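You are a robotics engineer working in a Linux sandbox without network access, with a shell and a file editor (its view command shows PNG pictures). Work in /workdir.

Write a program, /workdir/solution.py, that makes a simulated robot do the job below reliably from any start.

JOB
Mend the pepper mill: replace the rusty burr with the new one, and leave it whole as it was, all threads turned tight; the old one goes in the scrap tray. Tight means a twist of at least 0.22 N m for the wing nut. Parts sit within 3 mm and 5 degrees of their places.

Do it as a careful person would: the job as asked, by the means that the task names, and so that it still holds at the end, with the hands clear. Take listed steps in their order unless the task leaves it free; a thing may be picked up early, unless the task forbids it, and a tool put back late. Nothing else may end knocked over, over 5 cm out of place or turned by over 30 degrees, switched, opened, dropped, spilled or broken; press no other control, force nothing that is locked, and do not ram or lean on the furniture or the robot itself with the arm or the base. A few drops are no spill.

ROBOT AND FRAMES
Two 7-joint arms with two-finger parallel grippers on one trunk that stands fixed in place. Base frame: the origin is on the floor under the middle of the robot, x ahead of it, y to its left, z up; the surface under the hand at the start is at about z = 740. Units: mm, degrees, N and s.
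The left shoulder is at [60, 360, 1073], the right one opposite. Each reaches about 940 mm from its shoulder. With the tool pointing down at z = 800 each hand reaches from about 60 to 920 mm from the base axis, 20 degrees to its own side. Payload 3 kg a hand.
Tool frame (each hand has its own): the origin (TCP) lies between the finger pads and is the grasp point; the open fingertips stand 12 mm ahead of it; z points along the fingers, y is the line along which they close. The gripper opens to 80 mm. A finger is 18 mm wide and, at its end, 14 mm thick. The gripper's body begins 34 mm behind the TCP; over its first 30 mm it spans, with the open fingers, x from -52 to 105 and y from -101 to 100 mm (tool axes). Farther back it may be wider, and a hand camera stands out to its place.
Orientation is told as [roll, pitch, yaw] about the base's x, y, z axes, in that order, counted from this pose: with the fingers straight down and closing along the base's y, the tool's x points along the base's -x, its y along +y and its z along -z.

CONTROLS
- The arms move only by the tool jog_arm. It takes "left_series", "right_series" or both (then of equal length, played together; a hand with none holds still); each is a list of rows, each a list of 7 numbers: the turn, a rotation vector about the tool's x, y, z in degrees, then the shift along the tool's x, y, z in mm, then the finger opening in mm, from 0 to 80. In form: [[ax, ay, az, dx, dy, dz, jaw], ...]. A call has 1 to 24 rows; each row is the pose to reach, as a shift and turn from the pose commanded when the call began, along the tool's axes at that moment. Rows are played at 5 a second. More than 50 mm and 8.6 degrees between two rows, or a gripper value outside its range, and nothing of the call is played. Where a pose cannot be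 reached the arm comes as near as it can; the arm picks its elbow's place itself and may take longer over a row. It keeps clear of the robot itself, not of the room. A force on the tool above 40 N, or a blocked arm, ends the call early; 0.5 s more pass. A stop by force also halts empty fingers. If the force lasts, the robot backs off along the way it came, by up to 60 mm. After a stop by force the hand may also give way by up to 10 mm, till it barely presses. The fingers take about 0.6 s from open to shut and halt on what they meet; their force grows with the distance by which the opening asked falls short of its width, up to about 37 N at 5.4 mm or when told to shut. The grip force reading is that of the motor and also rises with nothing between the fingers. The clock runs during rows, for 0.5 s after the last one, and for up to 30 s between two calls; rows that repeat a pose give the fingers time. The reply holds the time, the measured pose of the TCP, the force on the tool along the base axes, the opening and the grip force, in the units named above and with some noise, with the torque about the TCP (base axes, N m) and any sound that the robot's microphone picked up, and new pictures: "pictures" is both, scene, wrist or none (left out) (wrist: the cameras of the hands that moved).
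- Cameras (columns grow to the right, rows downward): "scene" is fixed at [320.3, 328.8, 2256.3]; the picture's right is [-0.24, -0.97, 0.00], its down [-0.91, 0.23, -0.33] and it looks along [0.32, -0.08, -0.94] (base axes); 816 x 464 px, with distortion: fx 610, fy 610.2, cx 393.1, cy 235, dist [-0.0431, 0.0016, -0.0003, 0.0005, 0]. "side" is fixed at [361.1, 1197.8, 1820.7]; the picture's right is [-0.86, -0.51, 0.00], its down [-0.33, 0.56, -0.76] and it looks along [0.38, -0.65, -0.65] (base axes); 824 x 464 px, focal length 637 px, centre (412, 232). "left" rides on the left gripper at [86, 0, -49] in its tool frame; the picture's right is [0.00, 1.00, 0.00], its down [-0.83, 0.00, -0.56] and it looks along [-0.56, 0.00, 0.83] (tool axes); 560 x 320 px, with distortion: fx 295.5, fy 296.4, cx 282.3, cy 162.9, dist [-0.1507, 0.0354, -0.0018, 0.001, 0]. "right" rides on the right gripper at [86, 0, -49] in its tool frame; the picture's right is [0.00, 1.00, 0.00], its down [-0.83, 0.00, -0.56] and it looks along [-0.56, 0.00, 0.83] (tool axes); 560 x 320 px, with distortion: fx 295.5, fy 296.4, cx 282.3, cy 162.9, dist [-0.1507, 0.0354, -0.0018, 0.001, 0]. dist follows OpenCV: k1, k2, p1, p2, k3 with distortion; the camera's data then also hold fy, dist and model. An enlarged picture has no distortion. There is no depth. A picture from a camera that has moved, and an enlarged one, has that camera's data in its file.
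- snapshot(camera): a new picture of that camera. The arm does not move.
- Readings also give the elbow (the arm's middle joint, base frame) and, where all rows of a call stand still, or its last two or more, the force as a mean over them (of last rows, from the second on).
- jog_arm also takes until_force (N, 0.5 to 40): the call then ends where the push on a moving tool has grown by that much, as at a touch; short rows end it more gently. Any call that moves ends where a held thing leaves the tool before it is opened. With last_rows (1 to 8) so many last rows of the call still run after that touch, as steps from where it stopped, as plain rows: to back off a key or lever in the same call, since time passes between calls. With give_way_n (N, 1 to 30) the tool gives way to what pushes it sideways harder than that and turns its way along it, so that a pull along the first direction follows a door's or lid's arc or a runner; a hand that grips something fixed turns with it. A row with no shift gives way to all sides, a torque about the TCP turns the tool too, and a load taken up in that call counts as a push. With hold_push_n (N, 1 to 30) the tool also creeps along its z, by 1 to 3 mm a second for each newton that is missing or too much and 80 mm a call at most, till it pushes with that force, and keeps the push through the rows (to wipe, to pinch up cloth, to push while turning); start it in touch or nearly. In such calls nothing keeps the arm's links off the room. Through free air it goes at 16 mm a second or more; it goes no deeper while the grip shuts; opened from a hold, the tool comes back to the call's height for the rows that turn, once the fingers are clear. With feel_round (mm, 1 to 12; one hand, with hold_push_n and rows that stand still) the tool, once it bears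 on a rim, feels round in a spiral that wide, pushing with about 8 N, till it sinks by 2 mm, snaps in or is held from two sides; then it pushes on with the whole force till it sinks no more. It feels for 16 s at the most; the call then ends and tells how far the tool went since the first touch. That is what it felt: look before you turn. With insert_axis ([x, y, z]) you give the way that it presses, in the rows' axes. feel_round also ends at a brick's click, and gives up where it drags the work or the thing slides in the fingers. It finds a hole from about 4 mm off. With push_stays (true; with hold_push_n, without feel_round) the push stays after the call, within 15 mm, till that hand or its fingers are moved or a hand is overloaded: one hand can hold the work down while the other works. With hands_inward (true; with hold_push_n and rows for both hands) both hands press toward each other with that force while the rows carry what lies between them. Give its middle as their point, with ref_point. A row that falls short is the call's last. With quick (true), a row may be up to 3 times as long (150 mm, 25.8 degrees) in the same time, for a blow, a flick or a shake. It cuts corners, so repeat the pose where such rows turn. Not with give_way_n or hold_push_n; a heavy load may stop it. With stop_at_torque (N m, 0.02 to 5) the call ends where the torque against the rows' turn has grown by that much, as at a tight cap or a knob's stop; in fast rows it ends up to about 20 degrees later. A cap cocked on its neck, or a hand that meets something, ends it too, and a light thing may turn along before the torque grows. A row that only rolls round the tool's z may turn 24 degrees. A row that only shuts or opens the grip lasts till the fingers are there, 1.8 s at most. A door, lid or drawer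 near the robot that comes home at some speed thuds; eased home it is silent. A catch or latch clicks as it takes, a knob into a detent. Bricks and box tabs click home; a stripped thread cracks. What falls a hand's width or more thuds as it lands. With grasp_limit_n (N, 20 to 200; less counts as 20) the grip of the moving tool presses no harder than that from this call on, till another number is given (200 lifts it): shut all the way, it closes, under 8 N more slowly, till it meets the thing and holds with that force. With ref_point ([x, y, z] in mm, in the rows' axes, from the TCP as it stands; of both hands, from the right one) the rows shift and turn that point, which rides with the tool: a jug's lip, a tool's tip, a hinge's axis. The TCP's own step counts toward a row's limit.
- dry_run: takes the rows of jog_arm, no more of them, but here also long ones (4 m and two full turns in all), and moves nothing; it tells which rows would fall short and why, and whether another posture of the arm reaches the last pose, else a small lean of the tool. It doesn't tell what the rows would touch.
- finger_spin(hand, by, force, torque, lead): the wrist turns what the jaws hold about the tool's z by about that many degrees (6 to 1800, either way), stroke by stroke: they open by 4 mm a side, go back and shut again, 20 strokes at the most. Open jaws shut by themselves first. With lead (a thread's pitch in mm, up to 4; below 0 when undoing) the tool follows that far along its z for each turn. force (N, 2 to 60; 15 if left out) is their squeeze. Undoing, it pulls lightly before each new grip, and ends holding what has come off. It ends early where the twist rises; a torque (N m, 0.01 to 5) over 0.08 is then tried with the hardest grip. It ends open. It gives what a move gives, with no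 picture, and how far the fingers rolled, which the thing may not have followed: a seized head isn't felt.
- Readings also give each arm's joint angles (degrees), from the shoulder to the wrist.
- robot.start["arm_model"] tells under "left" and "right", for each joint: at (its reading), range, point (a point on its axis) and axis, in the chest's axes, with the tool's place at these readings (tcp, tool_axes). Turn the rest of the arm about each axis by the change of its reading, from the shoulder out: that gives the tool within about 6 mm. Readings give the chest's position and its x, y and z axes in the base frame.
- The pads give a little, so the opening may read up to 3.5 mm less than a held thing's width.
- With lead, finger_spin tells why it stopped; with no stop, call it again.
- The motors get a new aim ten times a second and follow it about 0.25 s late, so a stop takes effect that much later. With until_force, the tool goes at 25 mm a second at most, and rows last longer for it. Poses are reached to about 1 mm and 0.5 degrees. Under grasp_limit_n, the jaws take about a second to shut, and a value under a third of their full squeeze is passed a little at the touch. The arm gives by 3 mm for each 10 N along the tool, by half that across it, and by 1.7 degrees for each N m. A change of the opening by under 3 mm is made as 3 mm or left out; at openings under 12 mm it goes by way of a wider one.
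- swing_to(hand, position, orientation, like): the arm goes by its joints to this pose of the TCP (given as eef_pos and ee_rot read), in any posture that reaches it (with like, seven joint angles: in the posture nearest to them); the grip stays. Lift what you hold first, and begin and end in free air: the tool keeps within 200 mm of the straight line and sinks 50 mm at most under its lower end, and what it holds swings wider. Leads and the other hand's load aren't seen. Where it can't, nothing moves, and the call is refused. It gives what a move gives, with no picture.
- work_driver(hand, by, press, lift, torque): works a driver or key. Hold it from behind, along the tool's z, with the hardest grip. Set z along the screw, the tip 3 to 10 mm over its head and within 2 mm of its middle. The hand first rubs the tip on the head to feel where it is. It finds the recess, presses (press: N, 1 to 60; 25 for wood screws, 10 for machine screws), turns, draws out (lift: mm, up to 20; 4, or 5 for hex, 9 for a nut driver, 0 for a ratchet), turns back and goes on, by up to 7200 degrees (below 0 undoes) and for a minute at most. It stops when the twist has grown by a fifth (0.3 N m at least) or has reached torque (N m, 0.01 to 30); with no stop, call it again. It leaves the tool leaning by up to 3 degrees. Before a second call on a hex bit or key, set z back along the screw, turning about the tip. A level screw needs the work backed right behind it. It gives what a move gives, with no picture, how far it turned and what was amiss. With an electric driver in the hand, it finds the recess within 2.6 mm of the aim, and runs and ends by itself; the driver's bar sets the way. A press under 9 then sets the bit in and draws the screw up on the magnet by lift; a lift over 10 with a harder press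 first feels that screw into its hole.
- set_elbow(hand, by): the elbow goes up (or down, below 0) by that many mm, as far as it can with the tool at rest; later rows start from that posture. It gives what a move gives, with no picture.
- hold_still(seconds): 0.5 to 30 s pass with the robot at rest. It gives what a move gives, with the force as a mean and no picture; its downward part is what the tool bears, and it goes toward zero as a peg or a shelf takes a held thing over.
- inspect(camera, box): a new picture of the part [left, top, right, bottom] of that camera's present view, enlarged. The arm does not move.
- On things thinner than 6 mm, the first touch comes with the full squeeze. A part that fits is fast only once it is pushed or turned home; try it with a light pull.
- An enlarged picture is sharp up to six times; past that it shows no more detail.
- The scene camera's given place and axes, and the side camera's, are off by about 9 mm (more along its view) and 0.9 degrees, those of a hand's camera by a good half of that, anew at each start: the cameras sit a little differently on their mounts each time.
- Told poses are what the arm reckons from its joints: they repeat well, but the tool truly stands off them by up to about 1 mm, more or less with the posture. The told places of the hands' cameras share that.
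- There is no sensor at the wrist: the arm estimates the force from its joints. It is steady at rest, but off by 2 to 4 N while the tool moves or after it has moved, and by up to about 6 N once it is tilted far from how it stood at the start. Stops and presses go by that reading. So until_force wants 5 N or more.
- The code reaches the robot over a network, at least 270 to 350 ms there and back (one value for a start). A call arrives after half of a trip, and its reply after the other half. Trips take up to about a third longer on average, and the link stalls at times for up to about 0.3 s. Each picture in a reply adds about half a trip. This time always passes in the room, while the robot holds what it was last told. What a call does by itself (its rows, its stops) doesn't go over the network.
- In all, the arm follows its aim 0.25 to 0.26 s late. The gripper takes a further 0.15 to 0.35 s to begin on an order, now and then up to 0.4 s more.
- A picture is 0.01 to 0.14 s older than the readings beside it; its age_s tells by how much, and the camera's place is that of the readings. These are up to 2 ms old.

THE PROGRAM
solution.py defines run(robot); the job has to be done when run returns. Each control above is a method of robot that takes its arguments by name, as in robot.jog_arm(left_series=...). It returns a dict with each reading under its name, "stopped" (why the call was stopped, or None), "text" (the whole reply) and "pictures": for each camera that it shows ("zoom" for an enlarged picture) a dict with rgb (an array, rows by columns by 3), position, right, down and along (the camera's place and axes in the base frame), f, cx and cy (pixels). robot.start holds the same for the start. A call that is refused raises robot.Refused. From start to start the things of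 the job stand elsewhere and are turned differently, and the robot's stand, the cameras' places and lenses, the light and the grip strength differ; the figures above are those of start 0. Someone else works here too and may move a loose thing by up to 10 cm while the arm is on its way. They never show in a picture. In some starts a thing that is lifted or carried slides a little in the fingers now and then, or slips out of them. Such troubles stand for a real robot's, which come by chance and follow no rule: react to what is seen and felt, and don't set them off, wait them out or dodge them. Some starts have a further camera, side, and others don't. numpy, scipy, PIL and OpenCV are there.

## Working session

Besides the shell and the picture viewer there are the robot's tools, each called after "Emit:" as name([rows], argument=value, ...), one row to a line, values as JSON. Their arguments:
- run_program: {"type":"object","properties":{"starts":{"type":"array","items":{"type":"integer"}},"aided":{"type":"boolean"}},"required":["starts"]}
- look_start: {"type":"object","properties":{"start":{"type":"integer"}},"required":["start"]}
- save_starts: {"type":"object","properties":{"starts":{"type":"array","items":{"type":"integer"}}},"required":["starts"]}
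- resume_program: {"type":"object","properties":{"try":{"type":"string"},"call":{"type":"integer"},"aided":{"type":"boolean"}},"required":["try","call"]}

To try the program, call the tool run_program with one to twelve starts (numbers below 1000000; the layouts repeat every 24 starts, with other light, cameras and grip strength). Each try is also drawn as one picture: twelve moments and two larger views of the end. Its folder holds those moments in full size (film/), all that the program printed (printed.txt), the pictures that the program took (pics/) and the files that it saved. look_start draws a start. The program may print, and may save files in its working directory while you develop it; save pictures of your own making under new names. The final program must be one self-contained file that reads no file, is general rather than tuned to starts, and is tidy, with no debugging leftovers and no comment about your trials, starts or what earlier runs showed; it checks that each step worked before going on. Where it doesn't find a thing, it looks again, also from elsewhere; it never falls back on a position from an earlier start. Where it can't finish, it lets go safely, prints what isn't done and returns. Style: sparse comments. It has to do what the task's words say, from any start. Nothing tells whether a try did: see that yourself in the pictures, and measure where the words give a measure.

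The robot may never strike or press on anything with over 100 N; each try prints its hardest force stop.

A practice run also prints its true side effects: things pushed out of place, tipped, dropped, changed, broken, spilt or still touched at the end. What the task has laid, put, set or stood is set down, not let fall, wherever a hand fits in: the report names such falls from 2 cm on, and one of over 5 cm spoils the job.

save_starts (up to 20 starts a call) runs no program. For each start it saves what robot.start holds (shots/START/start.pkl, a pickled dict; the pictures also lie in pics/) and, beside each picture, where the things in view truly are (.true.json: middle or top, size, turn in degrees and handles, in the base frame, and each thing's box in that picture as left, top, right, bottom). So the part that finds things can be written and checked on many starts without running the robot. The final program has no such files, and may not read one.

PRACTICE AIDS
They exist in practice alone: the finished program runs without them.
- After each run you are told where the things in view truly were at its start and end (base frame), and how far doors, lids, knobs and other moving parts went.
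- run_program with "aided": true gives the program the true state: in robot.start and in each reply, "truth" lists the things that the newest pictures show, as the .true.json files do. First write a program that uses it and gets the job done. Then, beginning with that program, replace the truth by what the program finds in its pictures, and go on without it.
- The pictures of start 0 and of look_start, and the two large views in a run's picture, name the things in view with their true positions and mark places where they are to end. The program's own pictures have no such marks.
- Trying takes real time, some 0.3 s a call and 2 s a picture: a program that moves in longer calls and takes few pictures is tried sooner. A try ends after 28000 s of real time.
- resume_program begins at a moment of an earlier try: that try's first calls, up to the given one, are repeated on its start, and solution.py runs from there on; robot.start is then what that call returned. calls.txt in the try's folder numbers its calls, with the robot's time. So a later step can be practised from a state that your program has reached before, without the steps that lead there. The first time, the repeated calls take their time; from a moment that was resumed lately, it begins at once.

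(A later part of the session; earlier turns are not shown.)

```bash
cd /workdir && cat dev/src/30_arm*
```

```text
# ---------------------------------------------------------------- arms

class Slipped(Trouble):
    """The held part is no longer in the fingers."""


class Blocked(Trouble):
    """The hand did not get to where it was sent."""


class Arm:
    def __init__(self, robot, side):
        self.robot, self.side, self.reply = robot, side, robot.start
        self.sign = 1 if side == "left" else -1
        model = robot.start["arm_model"][side]
        self.shoulder = np.add(robot.start["chest position"], model["point"][0])
        self.easy_joints = [float(angle) for angle in model["at"]]
        self.jaw, self.holding = 80.0, False
        self.fix, self.tint = np.eye(4), None

    def read(self, name):
        return np.array(self.reply[f"{self.side}_{name}"], float)

    @property
    def pose(self):
        roll, pitch, yaw = self.read("ee_rot")
        return tool_at(self.read("eef_pos"), yaw, pitch, roll)

    @property
    def at(self):
        return self.read("eef_pos")

    @property
    def gap(self):
        return float(self.read("finger_gap"))

    @property
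    def yaw(self):
        return self.angles(self.pose)[2]

    @property
    def twist(self):
        return self.read("wrist_torque")[2]

    @property
    def mirrored(self):
        """Whether the shoulder is turning into its mirror posture, where the told poses stand off differently."""
        first, second, third = self.read("joint angles")[:3]
        return abs(third - first) > (200 if second > 0 else 90)

    def bearing(self, point):
        return heading(np.asarray(point)[:2] - self.shoulder[:2])

    def angles(self, pose):
        """Roll, pitch and yaw, with the yaw unwound as the last joint's range requires."""
        roll, pitch, yaw = Rotation.from_matrix(pose[:3, :3] @ DOWN).as_euler("xyz", degrees=True)
        return np.array([roll, pitch, nearest(yaw, self.bearing(pose[:3, 3]) - 45 * self.sign)])

    def wrist(self, pose):
        """The flange and the middle of the wrist at a tool pose, counted from the shoulder."""
        axis = pose[:3, 2]
        flange = pose[:3, 3] - 207 * axis - self.shoulder
        across = flange - (flange @ axis) * axis
        return flange, flange - 88 * across / np.linalg.norm(across)

    def posture(self, pose):
        """The reach that is left over (mm) and the bend of the wrist (joint 6), the elbow being up."""
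        axis, (flange, wrist) = pose[:3, 2], self.wrist(pose)
        span = np.linalg.norm(wrist)
        slope = np.arccos(min((393 ** 2 + span ** 2 - 327 ** 2) / (2 * 393 * span), 1)) - np.arcsin(wrist[2] / span)
        lean = np.arctan2(axis @ unit(heading(flange)), -axis[2])
        return 719 - span, 78 - np.degrees(slope + lean)

    def forearm_clearance(self, pose, obstacles):
        """The wrist and the forearm's side bar, taken as balls, against the table and the obstacles' corners."""
        flange, wrist = self.wrist(pose)
        aside = self.sign * np.cross(pose[:3, 2], flange - wrist) / 88
        back = 0.3 * UP - wrist / np.linalg.norm(wrist)
        bar = [wrist + 85 * aside + k * back for k in (0, 50, 100)]
        balls = self.shoulder + np.array([flange, wrist, wrist + 45 * aside, *bar])
        corners = np.concatenate([apply(place, corners_of(solids)) for solids, place in obstacles])
        return min(np.linalg.norm(corners[:, None] - balls, axis=2).min(), balls[:, 2].min() - TABLE) - 55

    def reaches(self, pose):
        spare, bend = self.posture(pose)
        turn = self.sign * (self.angles(pose)[2] - self.bearing(pose[:3, 3]))
        return spare > 3 and bend > -30 and -197 < turn < 112 and apart(pose[:3, 3], self.shoulder) > 280

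    def drawn_in(self, pose, spare=5.0):
        """The pose, drawn toward the shoulder as far as the arm's reach demands."""
        for _ in range(5):
            lack = min(spare - self.posture(pose)[0], apart(pose[:3, 3], self.shoulder) - 400)
            if lack > 0:
                pose = frame(-lack * unit(self.bearing(pose[:3, 3]))) @ pose
        return pose

    def play(self, rows, **options):
        rows = [[float(value) for value in row] for row in rows]
        self.reply = self.robot.jog_arm(**{f"{self.side}_series": rows}, **options)
        self.jaw = rows[-1][6]
        stopped = self.reply["stopped"]
        if self.holding and self.jaw == 0:
            if stopped and "left the tool" in stopped:
                self.reply = self.robot.hold_still(seconds=0.8)
            if self.gap < 1.5:
                self.holding = False
                raise Slipped("a part slipped from the fingers")
        return stopped

    def shift(self, by, turn=0.0, pace=30.0, spin=8.0, rest=0, **options):
        """Go on from the commanded pose by a shift in base axes and a roll, counted as seen from above."""
        step = np.concatenate([-turn * UP, self.pose[:3, :3].T @ np.asarray(by, float)])
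        count = int(np.ceil(max(np.linalg.norm(by) / pace, abs(turn) / spin, 1)))
        rows = [[*step * min(k + 1, count) / count, self.jaw] for k in range(min(count + rest, 24))]
        return self.play(rows, **options)

    def between(self, start, goal, share):
        roll, pitch, yaw = (1 - share) * self.angles(start) + share * self.angles(goal)
        return tool_at((1 - share) * start[:3, 3] + share * goal[:3, 3], yaw, pitch, roll)

    def course(self, start, goal, pace):
        """The way between two poses, straight where the reach allows, in legs of rows that ease in and out."""
        def along(share):
            return self.drawn_in(self.between(start, goal, share), spare)

        turn, spare = self.angles(goal) - self.angles(start), min(5, self.posture(start)[0], self.posture(goal)[0])
        length = 20 * np.linalg.norm(np.diff([along(k / 20)[:3, 3] for k in range(21)], axis=0), axis=1).max()
        span = max(length / pace, np.hypot(abs(turn[0]) + abs(turn[2]), turn[1]) / 7.8)
        legs = int(span // 20) + 1
        speeds = np.ones(max(int(np.ceil(span / legs + (span > 1))), 1))
        speeds[[0, -1]] = 0.5
        return [[along((leg + share) / legs) for share in np.cumsum(speeds) / speeds.sum()] for leg in range(legs)]

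    def move(self, goal, jaw=None, pace=42.0, rest=0, via=(), **options):
        """Go to a pose by way of others. Returns why the move was stopped, if it was."""
        stops = [self.pose, *via, goal]
        legs = [leg for start, end in zip(stops, stops[1:]) for leg in self.course(start, end, pace)]
        stopped = None
        while legs and not stopped:
            poses = legs.pop(0)
            while legs and len(poses) + len(legs[0]) < 23:
                poses = poses + poses[-1:] + legs.pop(0)
            steps = inverse(self.pose) @ np.array(poses + poses[-1:] * rest)
            turns = Rotation.from_matrix(steps[:, :3, :3]).as_rotvec(degrees=True)
            rows = [[*turn, *step[:3, 3], self.jaw if jaw is None else jaw] for turn, step in zip(turns, steps)]
            stopped = self.play(rows, **options) or (None if self.near(poses[-1], 7, 3) else "the hand fell short")
        return stopped

    def near(self, goal, distance, angle):
        error = inverse(goal) @ self.pose
        turn = np.degrees(Rotation.from_matrix(error[:3, :3]).magnitude())
        return np.linalg.norm(error[:3, 3]) < distance and turn < angle

    def over(self, goal):
        return self.near(raised(goal, self.at[2] - goal[2, 3]), 25, 20)

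    def go(self, goal, jaw=None, height=0.0):
        """Move through free air, crossing over at a given height or higher, and make sure of arriving."""
        for attempt in range(4):
            if attempt == 2 or attempt == 0 and height and self.mirrored and not self.holding:
                self.unwind()
                height = max(height, ALOFT + 40)
            ends = () if self.over(goal) else (self.pose, goal)
            via = [self.drawn_in(raised(end, height - end[2, 3])) for end in ends if end[2, 3] < height - 5]
            stopped = self.move(goal, jaw, via=via)
            if self.near(goal, 5, 3):
                return
            if stopped and "short" not in stopped:
                raise Blocked(f"the {self.side} hand was stopped on its way: {stopped}")
        raise Blocked(f"the {self.side} hand cannot get to {goal[:3, 3].round()}")

    def unwind(self):
        """Take up the first posture again, high over the table."""
        aloft = tool_at(self.shoulder + (620, 0, 10), 0)
        self.move(self.drawn_in(raised(self.pose, aloft[2, 3] - self.at[2])))
        if self.at[2] > ALOFT - 10:
            self.move(aloft)
        note("UNWIND", self.pose, self.read("joint angles"))  #DEV
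        if self.at[2] > aloft[2, 3] - 30:
            with suppress(self.robot.Refused):
                self.reply = self.robot.swing_to(hand=self.side, position=aloft[:3, 3].tolist(),
                                                 orientation=[0.0, 0.0, 0.0], like=self.easy_joints)

    def settle(self, goal):
        for _ in range(3):
            if not self.near(goal, 0.45, 0.25):
                self.move(goal, rest=1)

    def lower(self, goal, force=6.0):
        """Go down toward a pose till something is felt. Returns the height left."""
        for _ in range(6):
            level = self.at[2]
            stopped = self.move(goal, pace=2.5 if level - goal[2, 3] < 45 else 4.5, until_force=force)
            if not stopped or level - self.at[2] < 1.5:
                break
        return self.at[2] - goal[2, 3]

    def back_off(self):
        self.shift(-35 * self.pose[:3, 2], pace=8)
        self.shift(25 * UP)

    def set_jaw(self, opening):
        self.holding = False
        return self.play([[0, 0, 0, 0, 0, 0, opening]] * 2)

    def clasp(self, low, high):
        """Shut the fingers and tell whether they hold something of the expected width."""
        if self.set_jaw(0.0):
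            self.shift(1.5 * UP)  # the fingertips have dragged on the table
            self.set_jaw(0.0)
        self.holding = low < self.gap < high
        return self.holding

    def look(self):
        self.play([[0, 0, 0, 0, 0, 0, self.jaw]], pictures="wrist")
        view = View(self.reply["pictures"][self.side], self.fix, self.tint)
        view.fingers = [(fingers(self.gap), self.pose)]
        return view

    def aimed_at(self, point, yaw, pitch, distance):
        """The tool pose from which the hand's camera has a point in the middle of its picture."""
        sight = np.array([86.0, 0.0, -49.0]) + distance * np.array([-0.56, 0.0, 0.83])
        return self.drawn_in(tool_at(point - tool_at((0, 0, 0), yaw, pitch)[:3, :3] @ sight, yaw, pitch))
```

```bash
cd /workdir && sed -n 1,480p dev/src/40_job.py
```

```text
# ---------------------------------------------------------------- the job

LEAD = 1.25 / 360
NUT_GAPS = (11, 24)
RUBBING, FIRM, HARD_UP = 0.55, 1.1, 2.1  # N m; a nut may rub on the bridge long before it is home
IN_HAND = (1, 0.3, 4, 1.5, 4, 2)
RINGS = [r * unit(a + 20 * r) for r, n in ((0, 1), (1.3, 6), (2.7, 10), (4.2, 14)) for a in np.arange(n) * 360 / n]
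TWISTS = (0, 10, 20, 30, 40, 50, 5, 15, 25, 35, 45, 55)
HEX_PLAY = 7.0
ROUND_ABOUT = ((108, 0, 185), (18, 0, 185), (-72, 0, 185), (-152, 25, 200))


class OutOfReach(Trouble):
    """A loose part cannot be seen or gripped."""


def diameters(x, z, width):
    return [((x, 0, z), unit(angle), width) for angle in range(0, 180, 10)]


class Part:
    """`grips` are the usual tool poses in the part's frame, the best first, and `turn` is the handiest yaw for them.
    `pinches` are further holds, as (middle, direction, width). `period` is the part's symmetry, `rise` frees it
    from the mill, `beside` is where it is best parked, counted from the mill, and `stance` is its tilt there."""

    def __init__(self, name, solids, grips, pinches, opening, width, turn, period, rise, beside, stance=0):
        self.name, self.solids, self.grips, self.pinches = name, solids, grips, pinches
        self.opening, self.width, self.turn, self.period = opening, width, turn, period
        self.rise, self.beside, self.stance = rise, beside, stance
        self.centre = np.average([solid.points.mean(axis=0) for solid in solids], 0, [solid.volume for solid in solids])
        self.home = self.pose = self.hold = self.arm = None
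        self.lost = self.done = self.confirmed = False

    @property
    def now(self):
        return self.pose if self.arm is None else self.arm.pose @ self.hold

    @property
    def spot(self):
        return apply(self.pose, self.centre)

    @property
    def mounted(self):
        return not self.lost and apart(self.now[:3, 3], self.home[:3, 3]) < 12 and tilt_of(self.now) < 25

    def sloping(self, least, most):
        """The pinches that slope by an angle between the two, as the part lies."""
        low, high = np.sin(np.radians([least, most]))
        return [pinch for pinch in self.pinches if low <= abs(self.pose[2, :3] @ pinch[1]) < high]


def make_parts():
    x, y, z = np.eye(3)
    crank = Part("crank", CRANK, [tool_at((0, 0, 14.2), yaw) for yaw in (180, 0)],
                 diameters(0, 8, 23.5) + diameters(74, 22, 25) + [((38, 0, 2.5), y, 13.6), ((38, 0, 2.5), z, 5)],
                 opening=45, width=23.7, turn=-170, period=360, rise=30, beside=(-100, 450))
    slanting = [((0, -2 * side, 9), (0, 0.5 * side, 0.866), 19) for side in (-1, 1)]
    nuts = [Part("wing nut", NUT, [tool_at((0, 0, 14), 0)],
                 [((0, 0, 14.5), x, 36.5), ((0, 0, 6), y, 16.5), *slanting],
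                 opening=44, width=16.0, turn=10, period=180, rise=20, beside=(-160, aside)) for aside in (350, 270)]
    bar = [((along, 0, 5), *way) for along in (-45, -25, 25, 45) for way in ((y, 23.6), (z, 10))]
    bridge = Part("bridge", BRIDGE, [tool_at((0, 0, 25), 0)], diameters(0, 18, 23.7) + bar,
                  opening=45, width=23.7, turn=-80, period=180, rise=66, beside=(-170, 130))
    rim = frame((0, -42, 63.8), roll=20) @ tool_at((-1, -4.5, -6), 0, -45)
    hopper = Part("hopper", HOPPER, [rim], diameters(0, 12, 56),
                  opening=24, width=7.0, turn=-90, period=15, rise=132, beside=(-20, 185))
    shank = [pinch for height in (55, 75, 100) for pinch in diameters(0, height, 11.8)]
    rusty = Part("rusty burr", burr_solids("rust"), [backed(tool_at((0, 0, 63), 0, -60), 3)], shank,
                 opening=36, width=11.6, turn=-10, period=5, rise=30, beside=(-170, -300), stance=97)
    leaning = [tool_at((0, 0, 104), 0, -25), tool_at((0, 0, 97), 0, -45), backed(tool_at((0, 0, 73), 0, -50), 5.5)]
    burr = Part("new burr", burr_solids("steel"), leaning, shank,
                opening=40, width=11.8, turn=10, period=5, rise=45, beside=(-170, 0), stance=97)
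    return crank, *nuts, bridge, hopper, rusty, burr


class Job:
    def __init__(self, robot):
        self.robot = robot
        self.left, self.right = Arm(robot, "left"), Arm(robot, "right")
        self.parts = make_parts()
        self.crank, *self.nuts, self.bridge, self.hopper, self.rusty, self.burr = self.parts
        self.covers = self.parts[:5]
        self.mill = self.tray = self.block = self.spare_block = None
        self.table, self.strokes, self.to_do, self.failed_grips = TABLE, 0, [], []
        self.chance = np.random.default_rng(0)

    def things(self, *without):
        things = [(solids, pose) for solids, pose in ((BASE, self.mill), (TRAY_WALLS, self.tray), (BLOCK, self.block),
                                                      (BLOCK, self.spare_block)) if solids not in without]
        things += [(part.solids, part.now) for part in self.parts if part not in without and not part.lost]
        return [(solids, pose) for solids, pose in things if pose is not None]

    def owner(self, part):
        return self.right if part is self.rusty else self.left

    def withdraw(self, arm):
        rest = tool_at(arm.shoulder + (320, 140 * arm.sign, 25), 0)
        if not arm.near(rest, 20, 20):
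            arm.go(rest, height=ALOFT + 60)

    def make_room(self, arm):
        self.withdraw(self.right if arm is self.left else self.left)

    def view_of(self, arm, point, turn, pitch, distance):
        """A picture of a point, the hand turned from the arm's bearing."""
        self.make_room(arm)
        for more in range(0, 200, 20):
            pose = arm.aimed_at(point, arm.bearing(point) + turn * arm.sign, pitch, distance + more)
            if pose[2, 3] > TABLE + 240 or clearance(apply(pose, hand_points(arm.jaw)), self.things()) > 28:
                break
        with suppress(Blocked):
            arm.go(pose, height=ALOFT)
        return arm.look()

    # ------------------------------------------------------------ finding

    def overviews(self):
        """Pictures of the whole table, first from the fixed cameras and then from the hands."""
        for camera in ("scene", "side"):
            if camera in self.robot.start["pictures"]:
                self.withdraw(self.right)
                self.withdraw(self.left)
                yield View(self.robot.snapshot(camera=camera)["pictures"][camera], np.eye(4))
        for arm, bearing in product((self.left, self.right), (-30, -5, 20)):
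            spot = (arm.shoulder + 720 * unit(bearing * arm.sign)) * (1, 1, 0) + TABLE * UP
            yield self.view_of(arm, spot, 0, 10, 450)

    def survey(self):
        seen = []
        for view in self.overviews():
            seen.append(view)
            found = sightings(view, TOP)
            if found and found[0][0] > 0.4 and self.measure_mill(found[0][1]):
                break
        else:
            raise Trouble("the mill is not to be seen")
        self.adjust_right_camera()
        self.tray = self.seek(self.right, TRAY, seen, self.tray_in, "scrap tray")
        self.block = self.seek(self.left, BLOCK, seen, self.block_in, "new burr")
        self.burr.pose = raised(self.block, 5)

    def measure_mill(self, rough):
        """Fit the mill and the hand camera's mounting to views from all round."""
        arm = self.left
        view = self.view_of(arm, apply(rough, 145 * UP), 18, 0, 280)
        found = sightings(view, TOP)
        if not found or found[0][0] < 0.35:
            return False
        arm.tint = view.tint
        pose, _ = fit(TOP, found[0][1], [view], (10, 10, 0, 0, 0, 8), reach=14)
        stands = ((18, -35, 250), *ROUND_ABOUT, (-72, -30, 240))
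        views = [view] + [self.view_of(arm, apply(pose, 145 * UP), *stand) for stand in stands]
        pose, share = calibrate(TOP, pose, views, (10, 10, 10, 0, 0, 5))
        note("mill", pose, share)  #DEV
        if share < 0.45:
            return False
        arm.fix, self.table = inverse(view.told) @ view.pose, pose[2, 3]
        self.mill = frame(pose[:3, 3], nearest(yaw_of(pose), arm.bearing(pose[:3, 3]) - 90, 180))
        places = ((0, 171), (-60, 142), (60, 142), (0, 132), (0, 68), (0, 53), (0, 53))
        for part, (x, z) in zip(self.parts, places):
            part.home = self.mill @ frame((x, 0, z))
            part.pose = None if part is self.burr else part.home
        for part in (self.crank, *self.nuts):
            pose, _ = self.pointing(part, views[2:6])
            part.home = part.pose = frame(part.home[:3, 3], yaw_of(pose))
            note("first " + part.name, pose, _)  #DEV
        return True

    def pointing(self, part, views):
        """Fit the crank or a wing nut at its place, whichever way it points."""
        marks = CRANK[2:3] if part is self.crank else NUT
        masks = [colour_mask(view, marks) for view in views]
        turns = [part.home @ frame(yaw=yaw) for yaw in range(0, part.period, 5)]
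        best = max(turns, key=lambda turn: sum(overlap(view, marks, turn, *mask) for view, mask in zip(views, masks)))
        return fit(part.solids, best, views, (0.5, 0.5, 3, 1, 3, 5), reach=4, others=self.things(part))

    def adjust_right_camera(self):
        arm, stands = self.right, ((70, -10, 300), (0, -25, 240), (-70, -10, 300))
        views = [self.view_of(arm, apply(self.mill, 130 * UP), *stand) for stand in stands]
        _, share = calibrate(TOP, self.mill, views, (0,) * 6)
        note("right camera", inverse(views[0].told) @ views[0].pose, share)  #DEV
        if share > 0.35:
            arm.fix, arm.tint = inverse(views[0].told) @ views[0].pose, views[0].tint

    def seek(self, arm, solids, seen, confirm, name):
        """Take a closer look at whatever may be a thing, till it is confirmed."""
        for view in chain(seen, self.overviews()):
            tried = []
            for score, pose in sightings(view, solids, self.things()):
                place = pose[:3, 3]
                fresh = all(apart(place, old) > 40 for old in tried)
                if score > 0.3 and fresh and 400 < apart(place, arm.shoulder) < 930:
                    tried.append(place)
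                    pose = confirm(self.view_of(arm, place, 0, 0, 340))
                    if pose is not None:
                        return pose
        raise Trouble(f"the {name} is not to be seen")

    def tray_in(self, view):
        known = self.things(TRAY_WALLS)
        for score, pose in sightings(view, TRAY, known)[:2]:
            pose, share = fit(TRAY, pose, [view], (8, 8, 0, 0, 0, 8), reach=12, others=known)
            note("tray", pose, share, score)  #DEV
            if score > 0.5 and share > 0.35:
                return pose
        return None

    def block_in(self, view):
        """The block in which the new burr stands."""
        known = self.things(self.burr, BLOCK)
        for score, pose in sightings(view, BLOCK, known)[:3]:
            pose, share = fit(STOCK, pose, [view], (8, 8, 0, 0, 0, 10), reach=10, others=known)
            ring = view.project(apply(pose, [13 * unit(a) + 21 * UP for a in range(0, 360, 30)]))
            wood = likeness(view.sample(ring[None]), view.table)["wood"].mean()
            note("block", pose, share, score, wood)  #DEV
            if score > 0.3 and share > 0.45:
                if wood < 0.4:
                    return pose
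                self.spare_block = pose
        return None

    def in_block(self, part):
        return part is self.burr and apart(part.pose[:3, 3], self.block[:3, 3]) < 5 and tilt_of(part.pose) < 10

    def sighted(self, part, view):
        """Bring a resting part's pose up to date from a picture, if it is about where it was."""
        if self.in_block(part):
            pose, share = fit(STOCK, self.block, [view], (3, 3, 0, 0, 0, 4), reach=5, others=self.things(part, BLOCK))
            note("sighted block", pose, share)  #DEV
            if share > 0.45:
                self.block, part.pose = pose, pose @ inverse(self.block) @ part.pose
            return share > 0.45
        slack = (3, 3, 0, 0, 0, 4 * (part.period >= 180)) if tilt_of(part.pose) < 1 else (1.5, 1.5, 0.5, 2, 2, 3)
        pose, share = fit(part.solids, part.pose, [view], slack, 4, frame(part.spot), self.things(part))
        note("sighted " + part.name, pose, share, part.pose)  #DEV
        if share > 0.35:
            part.pose = pose
        return share > 0.35

    def search(self, part):
        """Find a part that is not where it was, however it lies."""
        last = part.spot * (1, 1, 0) + self.table * UP
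        arm, known, tried = self.arm_for(last), self.things(part), []
        stocked, part.lost = self.in_block(part), True
        if not stocked and apart(last, part.home[:3, 3]) < 60 and self.examine(part, apply(part.home, part.centre)):
            return
        around = (self.view_of(arm, last, *stand, 430) for stand in ((0, 15), (-80, 5), (70, 5), (-170, 20)))
        for view in chain(around, self.overviews()):
            block = self.block_in(view) if stocked else None
            if block is not None:
                self.block, part.pose, part.lost = block, raised(block, 5), False
                return
            spots = sorted(patches(view, part.solids, known), key=lambda entry: apart(entry[1], last) / 250 - entry[0])
            for spot in [spot for _, spot in spots if all(apart(spot, old) > 35 for old in tried)][:2]:
                tried.append(spot)
                if len(tried) < 16 and self.examine(part, spot):
                    return
        raise OutOfReach(f"the {part.name} is not to be found")

    def arm_for(self, spot):
        return self.left if spot[1] > -50 else self.right

    def examine(self, part, spot):
        """Look at a spot from three sides, and take down the part's pose if it is there."""
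        known, length = self.things(part), length_of(part.solids)
        distance = np.clip(4 * length, 190, 340)
        hints = [raised(part.home, by) @ frame(yaw=yaw) for by in (0, 7, 14) for yaw in range(0, part.period, 10)]
        for _ in range(3):
            views = [self.view_of(self.arm_for(spot), spot, *stand, distance) for stand in ((70, 0), (0, 15), (-80, 0))]
            pose, cover, share = locate(part.solids, views, known, spot, hints * (apart(spot, part.home[:3, 3]) < 60))
            note("examine " + part.name, pose, cover, share, spot, tilt_of(pose), lowest(part.solids, pose))  #DEV
            aim, spot = spot, apply(pose, middle_of(part.solids))
            central = np.linalg.norm(spot - aim) < 0.3 * length + 20
            sunk = cover > 0.25 and self.in_hopper(part, pose)
            if central or sunk or cover < 0.15 or not in_front(spot):
                break
        buried = clearance(apply(pose, [part.centre]), [(BASE[:3], self.mill)]) < 0
        plain = cover > 0.15 and share > 0.25 and cover + share > 0.64
        if buried or not (central and plain or sunk):
            return False
        if lowest(part.solids, pose) < self.table + 3:
            pose = frame(pose[:3, 3], yaw_of(pose)) if tilt_of(pose) < 10 else pose
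            pose = raised(pose, self.table - lowest(part.solids, pose))
        part.pose, part.lost = pose, False
        return True

    def on_table(self, part):
        return not part.lost and lowest(part.solids, part.pose) < self.table + 6

    def in_hopper(self, part, pose):
        return part in self.nuts and clearance(apply(pose, [part.centre]), [(HOPPER, self.hopper.now)]) < 0

    # ------------------------------------------------------------ gripping

    def grounded(self, tool, opening):
        """The tool pose, raised as far as the table demands."""
        return raised(tool, max(self.table + sag(tool, opening) - tool[2, 3], 0))

    def room(self, arm, part, tool, opening):
        """The hand's least distance from other things on its way down to a grip; negative where it cannot get there."""
        too_low = tool[2, 3] - sag(tool, opening) < self.table - 1
        if too_low or not (arm.reaches(tool) and arm.reaches(raised(tool, 25))):
            return -np.inf
        way = (tool, *[raised(backed(tool), by) for by in (0, 25, 70)])
        known = self.things(part)
        room = min(clearance(np.concatenate([apply(pose, hand_points(opening)) for pose in way]), known),
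                   arm.forearm_clearance(tool, known), arm.forearm_clearance(backed(tool), known))
        failed = any(hand is arm and np.abs((tool - old)[:3] * (60, 60, 60, 1)).max() < 12
                     for hand, old in self.failed_grips)
        return min(room, -0.5) if failed else room

    def best_grip(self, arm, part, pose, grips):
        """Of the part's like poses and the grips, the handiest pair that leaves the hand room, with that room."""
        def awkward(tool):
            turn = arm.angles(tool)[2] - arm.bearing(tool[:3, 3])
            return abs(nearest(turn - part.turn * arm.sign, 0)) + 600 * abs(tool[2, 1])

        enough, best = 12 if part.stance else 1, (pose, grips[0], -np.inf)
        for grip in grips:
            tools = [pose @ frame(yaw=turn) @ grip for turn in range(0, 360, part.period)]
            for tool in sorted(filter(points_down, tools), key=awkward):
                room = self.room(arm, part, tool, part.opening)
                if room > best[2] + 0.5 or room >= enough:
                    best = tool @ inverse(grip), grip, room
                if room >= enough:
                    return best
        return best

    def grasp(self, part, arm, grip, widths, opening):
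        """Shut the fingers on a part after a last look at it, and tell whether they hold it."""
        self.make_room(arm)
        before, tool, confirmed, part.confirmed = part.pose, part.pose @ grip, part.confirmed, False
        with suppress(Blocked):
            arm.go(arm.drawn_in(raised(backed(tool), 25)), opening, ALOFT)
            if not self.sighted(part, arm.look()) and not confirmed:
                self.search(part)
                part.confirmed = np.linalg.norm(part.spot - apply(before, part.centre)) < 3
                return False
            if np.linalg.norm((part.pose @ grip - tool)[:3, 3]) > 4 or abs(yaw_of(part.pose @ inverse(before))) > 5:
                return False
            tool = self.grounded(part.pose @ grip, opening)
            arm.go(backed(tool))
            if arm.lower(tool, force=9) < -2.5 * tool[2, 2] + 0.5:
                arm.settle(tool)
                if arm.clasp(*widths):
                    part.arm, part.hold = arm, inverse(tool) @ part.pose
                    note("clasp " + part.name, arm.gap, arm.pose, tool)  #DEV
                    return True
        note("missed " + part.name, arm.gap, arm.pose, tool)  #DEV
        self.failed_grips.append((arm, tool))
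        arm.set_jaw(opening)
        arm.back_off()
        self.search(part)
        return False

    def usual_plan(self, part):
        """The usual grip as (arm, grip, width, how the part is to lie), if there is room for it."""
        arm, threaded = self.owner(part), part in self.nuts and part.mounted
        grips = [raised(grip, 2 * threaded) for grip in part.grips]
        part.pose, grip, room = self.best_grip(arm, part, part.pose, grips)
        note("grip " + part.name, part.pose, room)  #DEV
        return (arm, grip, part.width, frame(pitch=part.stance)) if threaded or room > -1 else None

    def take(self, part):
        """Get a part into its usual grip."""
        if part.lost:
            self.search(part)
        for attempt in range(12):
            plan = self.usual_plan(part)
            if plan is None or attempt in (5, 9) and not part.mounted:
                self.set_free(part)
            elif tilt_of(part.pose) > 25 and not part.stance:
                self.rearrange(part, part.beside, *plan)
            elif self.grasp(part, *plan[:2], (part.width - 2.5, part.width + 2.5), part.opening):
                return
        raise OutOfReach(f"the {part.name} cannot be gripped")

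    def skew_pinches(self, part):
        """Pinches from all sides, which turn the part as the fingers shut."""
        points, pinches = filling(part.solids), []
        for middle, angle in product({tuple(part.centre), *[pinch[0] for pinch in part.pinches]}, range(0, 180, 20)):
            across, along = unit(angle) @ part.pose[:3, :3], unit(angle + 90) @ part.pose[:3, :3]
            between = (points[np.abs((points - middle) @ along) < 9] - middle) @ across
            if len(between) and np.ptp(between) < 62:
                pinches.append((middle + across * (between.min() + between.max()) / 2, across, np.ptp(between)))
        return pinches

    def pinch_plans(self, part, pinches):
        """Ways to pinch a part and lay it down nearer to its stance, as (cost, grip, width, how it is to lie)."""
        pitches = np.arange(-60, 61, 4)
        leans = np.array([tool_at((0, 0, 0), 0, pitch) for pitch in pitches])
        ups, sags = leans[:, 2, :3], np.array([sag(lean, 40) for lean in leans])
        corners, plans = corners_of(part.solids), []
        for (middle, direction, width), side in product(pinches, (-1, 1)):
            spot, across = apply(part.pose, middle), side * part.pose[:3, :3] @ direction
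            for pitch, lean in zip(pitches, leans):
                attitude = frame(spot, heading(across) - 90, roll=np.degrees(np.arcsin(across[2]))) @ lean
                floor = self.table + 0.3 + sag(attitude, width + 14)
                for along, up in product((-8, -4, 0, 4, 8), (0, 6)):
                    tool = frame(along * unit(heading(across) - 90) + max(up, floor - spot[2]) * UP) @ attitude
                    x, _, z = apply(inverse(tool), spot)
                    if min(9 - abs(x), 12 - z) < 2 or z < -6:
                        continue
                    hold = inverse(tool) @ part.pose
                    heights = -(apply(hold, corners) @ ups.T).min(axis=0)
                    tilts = np.degrees(np.arccos(np.clip(ups @ hold[:3, 2], -1, 1)))
                    weight = apply(hold, part.centre)
                    costs = (np.maximum(abs(tilts - part.stance), 8) + heights + ups @ weight + 0.1 * abs(pitches)
                             + 10 * np.maximum(sags - heights, 0))
                    cost = (costs.min() + 0.1 * abs(pitch) + 60 * abs(across[2]) - 1.5 * min(9 - abs(x), 12 - z, 6)
                            + 0.15 * np.linalg.norm(weight))
                    plans.append((cost, inverse(hold), width, leans[costs.argmin()] @ hold))
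        return plans

    def free_pinch(self, part, pinches):
        itself = [(part.solids, part.pose)]
        options = [(cost + 25 * (arm is not self.owner(part)) + 4 * self.chance.random(), arm, *plan)
                   for cost, *plan in self.pinch_plans(part, pinches) for arm in (self.left, self.right)]
        for _, arm, grip, width, lie in sorted(options, key=lambda option: option[0]):
            tool, opening = part.pose @ grip, width + 16
            if self.room(arm, part, tool, opening) > 1.5:
                way = [apply(backed(tool, by), hand_points(opening)) for by in (0, 15, 35)]
                if clearance(np.concatenate([*way, apply(tool, finger_points(width + 3))]), itself) > 1:
                    return arm, grip, width, lie
        return None

    def set_free(self, part):
        """Lay a part where its usual grip fits, or else clear away a loose part that bars the way to it."""
        for pinches in (part.sloping(0, 20.5), self.skew_pinches(part), part.sloping(20.5, 45)):
            plan = self.free_pinch(part, pinches)
            if plan:
                return self.rearrange(part, part.beside, *plan)
        far_off = max(self.covers, key=lambda other: apart(self.mill[:2, 3] + other.beside, part.spot)).beside
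        for other in sorted(self.covers, key=lambda other: apart(other.spot, part.spot)):
            if other is not part and self.on_table(other) and apart(other.spot, part.spot) < 150:
                plan = self.usual_plan(other) or self.free_pinch(other, other.sloping(0, 20.5))
                if plan:
                    return self.rearrange(other, far_off, *plan)
        raise OutOfReach(f"the {part.name} lies where no hand can take it")

    def rearrange(self, part, beside, arm, grip, width, lie):
        """Take a part by a grip and lay it in the open; it goes back where it lay if that fails."""
        note("rearrange " + part.name, part.pose, arm.side, part.pose @ grip, width, lie @ grip)  #DEV
        beside = beside if arm is self.owner(part) else (-170, -130)
        place = self.free_place(arm, part, beside, (-85, -25, 35, 95), grip, lie)
        if self.grasp(part, arm, grip, (2.5, width + 4), width + 16):
            arm.shift(25 * UP, pace=8)
            try:
                self.set_down(part, place)
            except Blocked:
                arm.shift(30 * UP, pace=8)
                self.set_down(part, part.pose)
            self.search(part)

    # ------------------------------------------------------------ carrying

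    def check_hold(self, part):
        """See how the part sits in the fingers, and tell whether it has swung round in them."""
        arm, before = part.arm, part.now
        view, pivot = arm.look(), frame(arm.at, yaw_of(arm.pose))
        solids, slack = part.solids, IN_HAND
        if part is self.burr:
            solids, slack = solids[1:2], (0.2, 0.2, 4, 0, 6 * (tilt_of(part.pose) > 20), 0)
        pose, share = fit(solids, before, [view], slack, 7, pivot)
        if share < 0.5:
            mask = colour_mask(view, part.solids, self.things(part), 0)
            swings = [arm.pose @ frame(slide * UP, pitch=pitch) @ part.hold
                      for pitch in range(-90, 91, 6) for slide in (0, 6)]
            for swing in sorted(swings, key=lambda swing: -overlap(view, part.solids, swing, *mask))[:3]:
                other, other_share = fit(solids, swing, [view], slack, 7, pivot)
                if other_share > max(share + 0.15, 0.5):
                    pose, share = other, other_share
        note("hold " + part.name, inverse(arm.pose) @ pose, share, inverse(pivot) @ pose, inverse(pivot) @ before)  #DEV
        if share > 0.35:
            part.hold = inverse(arm.pose) @ pose
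        return tilt_of(inverse(before) @ part.now) > 8

    def lift(self, part):
```

```bash
cd /workdir && sed -n 480,940p dev/src/40_job.py
```

```text
    def lift(self, part):
        mounted = part.mounted
        if mounted and part in self.nuts:
            self.unscrew(part)
        part.arm.shift((part.rise if mounted else 25) * UP, pace=8)

    def carry(self, part, pose, above):
        """Bring the held part over a pose, no higher than the things on its way demand."""
        def lifted(tool):
            bottom = apply(tool, bulk)[:, 2].min() - self.table
            for height in range(70, 206, 15):
                higher = arm.drawn_in(raised(tool, max(height - bottom, 0)))
                if min(clearance(apply(higher, bulk), known), arm.forearm_clearance(higher, known)) > 25:
                    break
            return higher

        arm, known, goal = part.arm, self.things(part), raised(pose @ inverse(part.hold), above)
        bulk = np.concatenate([hand_points(arm.gap), apply(part.hold, box_points(part.solids, 12.0))])
        if not arm.over(goal):
            way = [lifted(arm.between(arm.pose, goal, k / 15)) for k in range(16)]
            ridge = ConvexHull([*enumerate(tool[2, 3] for tool in way), (0, 0), (15, 0)]).vertices
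            note("way " + part.name, *[way[k][:3, 3].round() for k in sorted(ridge)[:-2]])  #DEV
            arm.move(way[-1], via=[way[k] for k in sorted(ridge)[:-3]])
        arm.go(goal, height=ALOFT + 60)

    def release(self, part):
        arm, part.pose, part.arm = part.arm, part.now, None
        arm.set_jaw(min(max(part.opening, arm.gap + 14), 80))
        arm.back_off()

    def free_place(self, arm, part, beside, turns, grip, lie):
        """A pose on bare table near a spot beside the mill, with room for the hand at one of the turns."""
        wish, known, corners = self.mill[:3, 3] + (*beside, 0), self.things(part), corners_of(part.solids)
        spots = [spot for spot in wish + lattice((-240, 240), (-240, 240), (0, 0), 20)
                 if all(480 < apart(spot, hand.shoulder) < 725 for hand in (arm, self.owner(part)))]
        for stand in ((0, 15, 430), (-60, 15, 480), (60, 15, 480)):
            view = self.view_of(arm, wish, *stand)
            bare = likeness(cv2.medianBlur(view.rgb, 5), view.table)["table"] > 0.4
            for spot, turn in product(sorted(spots, key=lambda spot: apart(spot, wish)), turns):
                pose = frame(yaw=arm.bearing(spot) + turn * arm.sign - arm.angles(lie @ grip)[2]) @ lie
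                low, high = apply(pose, corners).min(axis=0), apply(pose, corners).max(axis=0)
                offset = spot - np.append((low + high)[:2] / 2, low[2])
                pose = frame(offset) @ pose
                ground = offset + lattice(*zip(low[:2] - 25, high[:2] + 25), (low[2], low[2]), 6)
                pixels, tool = view.project(ground), self.grounded(pose @ grip, part.opening)
                if (view.shows(pixels).all() and bare[tuple(pixels.astype(int).T[::-1])].mean() > 0.97
                        and clearance(ground + 5 * UP, known) > 10 and self.room(arm, part, tool, part.opening) > 12):
                    note("place for " + part.name, pose)  #DEV
                    return pose
        raise Trouble(f"there is no room for the {part.name}")

    def usual_place(self, part):
        grip = part.grips[0] if part.arm is None else inverse(part.hold)
        if part is self.burr:
            socket = self.block[:3, 3] + 5 * UP
            return frame(socket, self.left.bearing(socket) - yaw_of(grip @ tool_at((0, 0, 0), 0)))
        turns = [part.turn + more for more in (0, 30, -30, 90)]
        return self.free_place(self.owner(part), part, part.beside, turns, grip, frame(pitch=part.stance))

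    def set_down(self, part, pose):
        arm = part.arm
        goal = pose @ inverse(part.hold)
        self.carry(part, pose, 40)
        for _ in range(3):
            swung = self.check_hold(part)
            better = pose @ inverse(part.hold)
            if not swung or points_down(better) and self.room(arm, part, raised(better, 3), arm.gap) > 0:
                goal = better
            if not swung:
                break
            goal = raised(goal, self.table - lowest(part.solids, goal @ part.hold))
            arm.go(raised(goal, 40))
        arm.go(raised(goal, 20))
        height = arm.lower(raised(goal, -8)) - 8
        note("set down " + part.name, height)  #DEV
        if height > 12:
            raise Blocked(f"something lies where the {part.name} was to go")
        self.release(part)
        if tilt_of(part.pose) < 10:
            part.pose = frame((*part.pose[:2, 3], pose[2, 3]), yaw_of(part.pose))

    def handle(self, part, deliver, settled=lambda part: False):
        """Take a part and deliver it, beginning anew wherever it slips away or does not get there."""
        for _ in range(8):
            try:
                if part.arm is None:
                    self.take(part)
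                if deliver(part):
                    return
            except Slipped:
                arm, part.pose, part.arm = part.arm, part.now, None
                note("SLIPPED " + part.name, part.pose)  #DEV
                arm.set_jaw(part.opening)
                self.search(part)
                if settled(part):
                    return
            except Blocked:
                note("BLOCKED " + part.name, traceback.format_exc().splitlines()[-1])  #DEV
                for arm in (self.left, self.right):
                    if arm.at[2] < self.table + 220:
                        with suppress(Slipped):
                            arm.shift(30 * UP, pace=8)
        raise Trouble(f"the {part.name} does not get to its place")

    def park(self, part):
        def lay_aside(part):
            self.lift(part)
            pose, room = None, 0
            if places:
                pose, _, room = self.best_grip(part.arm, part, places.pop(), [inverse(part.hold)])
            self.set_down(part, pose if room > 0 else self.usual_place(part))
            return True

        def settled(part):
            if not self.on_table(part):
                places[:] = [self.usual_place(part)]
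            return self.on_table(part)

        places = [self.usual_place(part)]
        self.handle(part, lay_aside, settled)

    def take_off(self, part):
        """Park a part of the mill. If it falls where the other parts bar the way, it is left for later."""
        if part.mounted:
            part.done = False
            try:
                self.park(part)
            except OutOfReach:
                note("LEFT FOR LATER " + part.name)  #DEV
                if part.mounted:
                    raise

    def empty_hopper(self):
        """Tip the hopper out low over bare table. Returns its tipped pose."""
        def pour(part):
            self.lift(part)
            pivot = frame((*(place @ grip)[:2, 3], self.table + 90), heading(place[:3, 1]) - 90)
            tips = [pivot @ frame(pitch=angle) @ frame(-grip[:3, 3]) @ grip for angle in (0, 50, 100, 125)]
            self.carry(part, tips[0] @ part.hold, 0)
            part.arm.move(tips[-1], via=tips[1:-1], rest=3)
            note("POURED", part.arm.pose)  #DEV
            part.arm.move(tips[0], via=tips[-2:0:-1])
            self.set_down(part, part.pose)
            return True

        grip = self.hopper.grips[0]
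        place = self.free_place(self.left, self.hopper, (-60, 320), (-120, -115, -125), grip, frame(pitch=100))
        self.handle(self.hopper, pour, self.on_table)
        return place

    def fetch_strays(self):
        for part in self.covers:
            if not self.on_table(part):
                with suppress(OutOfReach):
                    self.search(part)
                if part in self.nuts and (part.lost or self.in_hopper(part, part.pose)):
                    part.pose, part.lost = self.empty_hopper(), True
            if not self.on_table(part):
                self.park(part)

    def clear_base(self):
        """Fetch whatever has fallen onto the mill or into the hopper. The burr comes out first if it bars the way."""
        try:
            self.fetch_strays()
        except OutOfReach:
            self.scrap()
            self.take_off(self.burr)
            self.fetch_strays()

    def gauge(self, burr, home):
        """Touch the mill's plate with the burr's pin, to learn how far the burr has slid down in the fingers."""
        goal = frame((-12, 0, 15)) @ home @ inverse(burr.hold)
        burr.arm.go(raised(goal, burr.rise - 12))
        slide = burr.arm.lower(raised(goal, -12)) - 12
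        note("gauge", slide)  #DEV
        burr.hold = burr.hold @ frame(-slide * UP)
        burr.arm.shift(6 * UP)

    def insert(self, part, home):
        """Lower the held part into place, trying round about wherever it bears too early."""
        arm, slack = part.arm, 10.5 if part in self.nuts else 3.5 if part is self.hopper else 6
        tries = [(offset, 0) for offset in RINGS]
        if part is self.crank:
            sense = 1 if arm.yaw < arm.bearing(arm.at) - 45 else -1
            tries = list(zip(RINGS[:1] * 5 + RINGS[:7] * 2 + RINGS, cycle(sense * twist for twist in TWISTS)))
        if part is self.burr:
            self.gauge(part, home)
        centre, level, count = home, np.inf, 0
        while count < len(tries):
            offset, twist = tries[count]
            aim = frame(offset) @ centre
            goal = aim @ frame(yaw=twist) @ inverse(part.hold)
            if level < np.inf:
                arm.shift(4 * UP)
            arm.settle(raised(goal, min(level + 4.5, part.rise)))
            height = arm.lower(raised(goal, -4)) - 4
            if slack < height < level - 4:
                self.check_hold(part)
                height = part.now[2, 3] - home[2, 3]
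            note("insert " + part.name, height, offset, twist)  #DEV
            if height < slack:
                return True
            if height < level - 1.2:
                centre, level, count = aim, height, 0
            count += 1
        return False

    def point_crank(self):
        """Turn the seated crank to where it pointed before, with the hexagon in the middle of its play."""
        crank = self.crank
        for _ in range(3):
            error = yaw_of(inverse(crank.home) @ crank.now)
            note("crank off by", error)  #DEV
            if abs(error) < 1:
                break
            crank.arm.shift(0.2 * UP, -error, spin=5)
            self.check_hold(crank)
        for turn in (-HEX_PLAY, 2 * HEX_PLAY, -HEX_PLAY):
            crank.arm.shift(0.1 * UP, turn, spin=5)

    def mount(self, part):
        arm = part.arm
        self.lift(part)
        for _ in range(3):
            home, _, room = self.best_grip(arm, part, part.home, [inverse(part.hold)])
            if part in self.nuts:
                home, room = frame(home[:3, 3], arm.bearing(home[:3, 3]) + 100), 0
            note("mount " + part.name, home, room)  #DEV
            if room < -3:
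                break
            self.carry(part, home, part.rise + 3)
            if not self.check_hold(part):
                break
        if room < -3 or not self.insert(part, home):
            arm.shift(part.rise * UP, pace=8)
            self.set_down(part, self.usual_place(part))
            return False
        fast = part not in self.nuts or self.screw(part)
        if part is self.crank:
            self.point_crank()
        self.release(part)
        return self.seated(part, home) and fast

    def seated(self, part, home):
        """See whether a part that has just been let go sits in its place."""
        views, slack = [], 3.2 if part is self.hopper else 5
        for stands in (ROUND_ABOUT[2:0:-1], ROUND_ABOUT[::3]):
            views += [self.view_of(self.left, apply(self.mill, 145 * UP), *stand) for stand in stands]
            if part in (self.crank, *self.nuts):
                pose, share = self.pointing(part, views)
            else:
                pose, share = fit(part.solids, home, views, (1, 1, 3, 2, 2, 3), reach=5, others=self.things(part))
            note("seated " + part.name, pose, share, inverse(home) @ pose)  #DEV
            askew = part is self.crank and abs(yaw_of(inverse(home) @ pose)) > 4
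            placed = apart(pose[:3, 3], home[:3, 3]) < 3 and -7 < pose[2, 3] - home[2, 3] < slack
            if share > 0.35 and placed and tilt_of(pose) < 5 and not askew:
                part.pose = frame(home[:3, 3], yaw_of(pose))
                return True
        if share > 0.5:
            part.pose = pose
        else:
            self.search(part)
        return False

    def put_on(self, part):
        if not part.done:
            self.handle(part, self.mount)
            part.done = True

    # ------------------------------------------------------------ threads

    def wind_back(self, nut, turn, rise=0.0):
        """Let go of the nut and turn the hand by itself."""
        self.left.holding = False
        self.left.play([[0, 0, 0, 0, 0, -rise, self.left.jaw], [0, 0, 0, 0, 0, -rise, nut.opening]]
                       + [[0, 0, -turn * k / 8, 0, 0, -rise, nut.opening] for k in range(1, 9)])

    def stroke(self, turn, after=(), **options):
        """Grip the nut and turn it along its thread."""
        arm = self.left
        rows = [[0, 0, -turn * k / 8, 0, 0, -LEAD * turn * k / 8, 0] for k in range(9)]
        stopped = arm.play(rows + [np.add(rows[-1], (0, 0, 0, 0, 0, -rise, 0)) for rise in after], **options)
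        if not NUT_GAPS[0] < arm.gap < NUT_GAPS[1]:
            raise Slipped("the wing nut is not in the fingers")
        return stopped

    def unscrew(self, nut):
        arm = self.left
        turn = np.clip(arm.bearing(arm.at) + 100 - arm.yaw, 0, 188)
        for stroke in range(24):
            level = arm.at[2] + LEAD * turn
            self.stroke(turn, after=(4.5, 4.5))
            note("undo", stroke, arm.at[2] - level, arm.at, arm.gap)  #DEV
            if arm.at[2] - level > 2.1:
                arm.holding, self.strokes = True, max(self.strokes, stroke)
                return
            turn = 180
            sink = 0.6 * (stroke < 4)
            self.wind_back(nut, -turn, -4.5 - sink)
            nut.hold = frame(-sink * UP) @ nut.hold
        raise Trouble("the wing nut does not come off")

    def screw(self, nut):
        """Run a nut that lies on its stud down the thread, and tell whether it has come tight."""
        arm = self.left
        arm.set_jaw(nut.opening)
        arm.settle(tool_at(nut.home[:3, 3] + 23 * UP, arm.yaw))
        arm.set_jaw(0)
        arm.shift(-UP)
        for _ in range(self.strokes - 2):
            stopped = self.stroke(-180, stop_at_torque=0.7)
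            note("do", _, arm.at, arm.angles(arm.pose), arm.gap, arm.read("wrist_torque"), stopped)  #DEV
            if stopped:
                break
            self.wind_back(nut, 180)
        return self.tighten(nut)

    def grip_afresh(self, nut, turn):
        """Turn the hand back and take the nut again. Returns the twist that is read with the fingers open."""
        arm = self.left
        self.wind_back(nut, turn)
        arm.shift(0 * UP, rest=4)
        idle = arm.twist
        note("TW grip", idle)  #DEV
        if not arm.clasp(*NUT_GAPS):
            raise Slipped("the wing nut is not in the fingers")
        return idle

    def tighten(self, nut):
        """Turn the nut on, slowly and then in steps, till it comes up hard or its wings force the fingers."""
        arm, rubbing = self.left, False
        end = arm.bearing(arm.at) - 80
        for _ in range(8):
            idle, peak = self.grip_afresh(nut, 180 * (arm.yaw < end + 10)), 0.0
            while not rubbing and arm.yaw > end + 5:
                turn = max(end - arm.yaw, -92)
                rubbing = arm.shift(LEAD * turn * UP, turn, spin=4, stop_at_torque=RUBBING)
            for _ in range(int((arm.yaw - end) // 4)):
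                gap = arm.gap
                arm.shift(-4 * LEAD * UP, -4, rest=2)
                note("TW", arm.twist - idle, arm.gap, arm.yaw, peek(self, arm), arm.read("contact_force"))  #DEV
                peak = max(peak, arm.twist - idle)
                prised, skidded = arm.gap > np.clip(gap + 1, 22.5, 25), arm.twist - idle < peak - 0.7
                if peak > (FIRM if prised or skidded else HARD_UP):
                    note("TW end", arm.read("grip_force"))  #DEV
                    return True
        return False

    # ------------------------------------------------------------ steps

    def in_tray(self, part):
        points = apply(inverse(self.tray) @ part.pose, corners_of(part.solids))
        return np.all(np.abs(points).max(axis=0) < (92, 62, 48))

    def lay_in_tray(self, part):
        arm = self.right
        self.lift(part)
        if arm.angles(arm.pose)[1] < -20:
            arm.go(tool_at((self.tray[0, 3] - 50, self.tray[1, 3], self.table + 235), 0, -20), height=self.table + 235)
        for _ in range(4):
            along = nearest(yaw_of(self.tray), 170, 180)
            goal = tool_at(self.tray[:3, 3] - 3 * unit(along) + 23 * UP, along, 33)
            arm.go(frame(60 * unit(along)) @ raised(goal, 170), height=self.table + 190)
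            tray, share = fit(TRAY, self.tray, [arm.look()], (6, 6, 0, 0, 0, 5), 10, others=self.things(TRAY_WALLS))
            note("tray again", tray, share)  #DEV
            if share > 0.4:
                break
            arm.go(arm.drawn_in(frame(110 * unit(along - 90)) @ raised(arm.pose, 90)))
            tray = self.tray_in(arm.look())
            self.tray = self.tray if tray is None else tray
        else:
            raise Trouble("the scrap tray is not to be found")
        goal, self.tray = tray @ inverse(self.tray) @ goal, tray
        arm.go(raised(goal, 60))
        arm.go(raised(goal, 30))
        arm.lower(raised(goal, -12))
        note("tray touch", arm.at[2] - goal[2, 3])  #DEV
        self.release(part)
        if not self.sighted(part, arm.look()):
            self.search(part)
        return self.in_tray(part)

    def scrap(self):
        """Lay the rusty burr in the tray. Should it fall in, it is laid down anew if a hand can get at it."""
        if not self.rusty.done:
            try:
                self.handle(self.rusty, self.lay_in_tray)
            except OutOfReach:
                if self.rusty.lost or not self.in_tray(self.rusty):
                    raise
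            self.rusty.done = True

    def steps(self):
        near, far = self.nuts
        return [("take off the crank", self.take_off, self.crank),
                ("take off the first wing nut", self.take_off, near),
                ("take off the second wing nut", self.take_off, far),
                ("take off the bridge", self.take_off, self.bridge),
                ("take off the hopper", self.take_off, self.hopper),
                ("clear the base", self.clear_base),
                ("lay the rusty burr in the tray", self.scrap),
                ("put in the new burr", self.put_on, self.burr),
                ("put on the hopper", self.put_on, self.hopper),
                ("put on the bridge", self.put_on, self.bridge),
                ("screw on the first wing nut", self.put_on, far),
                ("screw on the second wing nut", self.put_on, near),
                ("put on the crank", self.put_on, self.crank)]

    def mend(self):
        """Work through the steps. A part that has fallen into the mill is got out by taking the mill apart again."""
        self.to_do = [("find the mill, the tray and the new burr", self.survey)] + self.steps()
        self.to_do = self.to_do[resume(self):]  #DEV
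        spare_rounds = 2
        while self.to_do:
            checkpoint(self, 14 - len(self.to_do), self.to_do[0][0])  #DEV
            _, action, *parts = self.to_do[0]
            try:
                action(*parts)
                self.to_do.pop(0)
            except OutOfReach:
                note("OUT OF REACH", traceback.format_exc().splitlines()[-1])  #DEV
                in_mill = any(not self.on_table(part) and apart(part.spot, self.mill[:3, 3]) < 200 for part in parts)
                if not (in_mill and spare_rounds):
                    raise
                self.to_do, spare_rounds = self.steps(), spare_rounds - 1

    def finish(self):
        """Put down whatever is still held and take the hands away."""
        for part in self.parts:
            if part.arm is not None:
                with suppress(Trouble, self.robot.Refused):
                    if not part.mounted:
                        self.set_down(part, self.usual_place(part))
            if part.arm is not None:
                with suppress(Trouble, self.robot.Refused):
                    part.arm.lower(raised(part.arm.pose, self.table - part.arm.at[2]))
                    self.release(part)
        for arm in (self.left, self.right):
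            with suppress(Trouble, self.robot.Refused):
                self.withdraw(arm)


def run(robot):
    robot = Logged(robot)  #DEV
    job = Job(robot)
    robot.job = job  #DEV
    try:
        job.mend()
        print("The mill is mended.")
    except Exception as trouble:
        print(f"Stopped: {trouble}. Not done: {'; '.join(step[0] for step in job.to_do)}.")
        note("GAVE UP", traceback.format_exc())  #DEV
    job.finish()
    robot.snapshot(camera="scene")  #DEV
```

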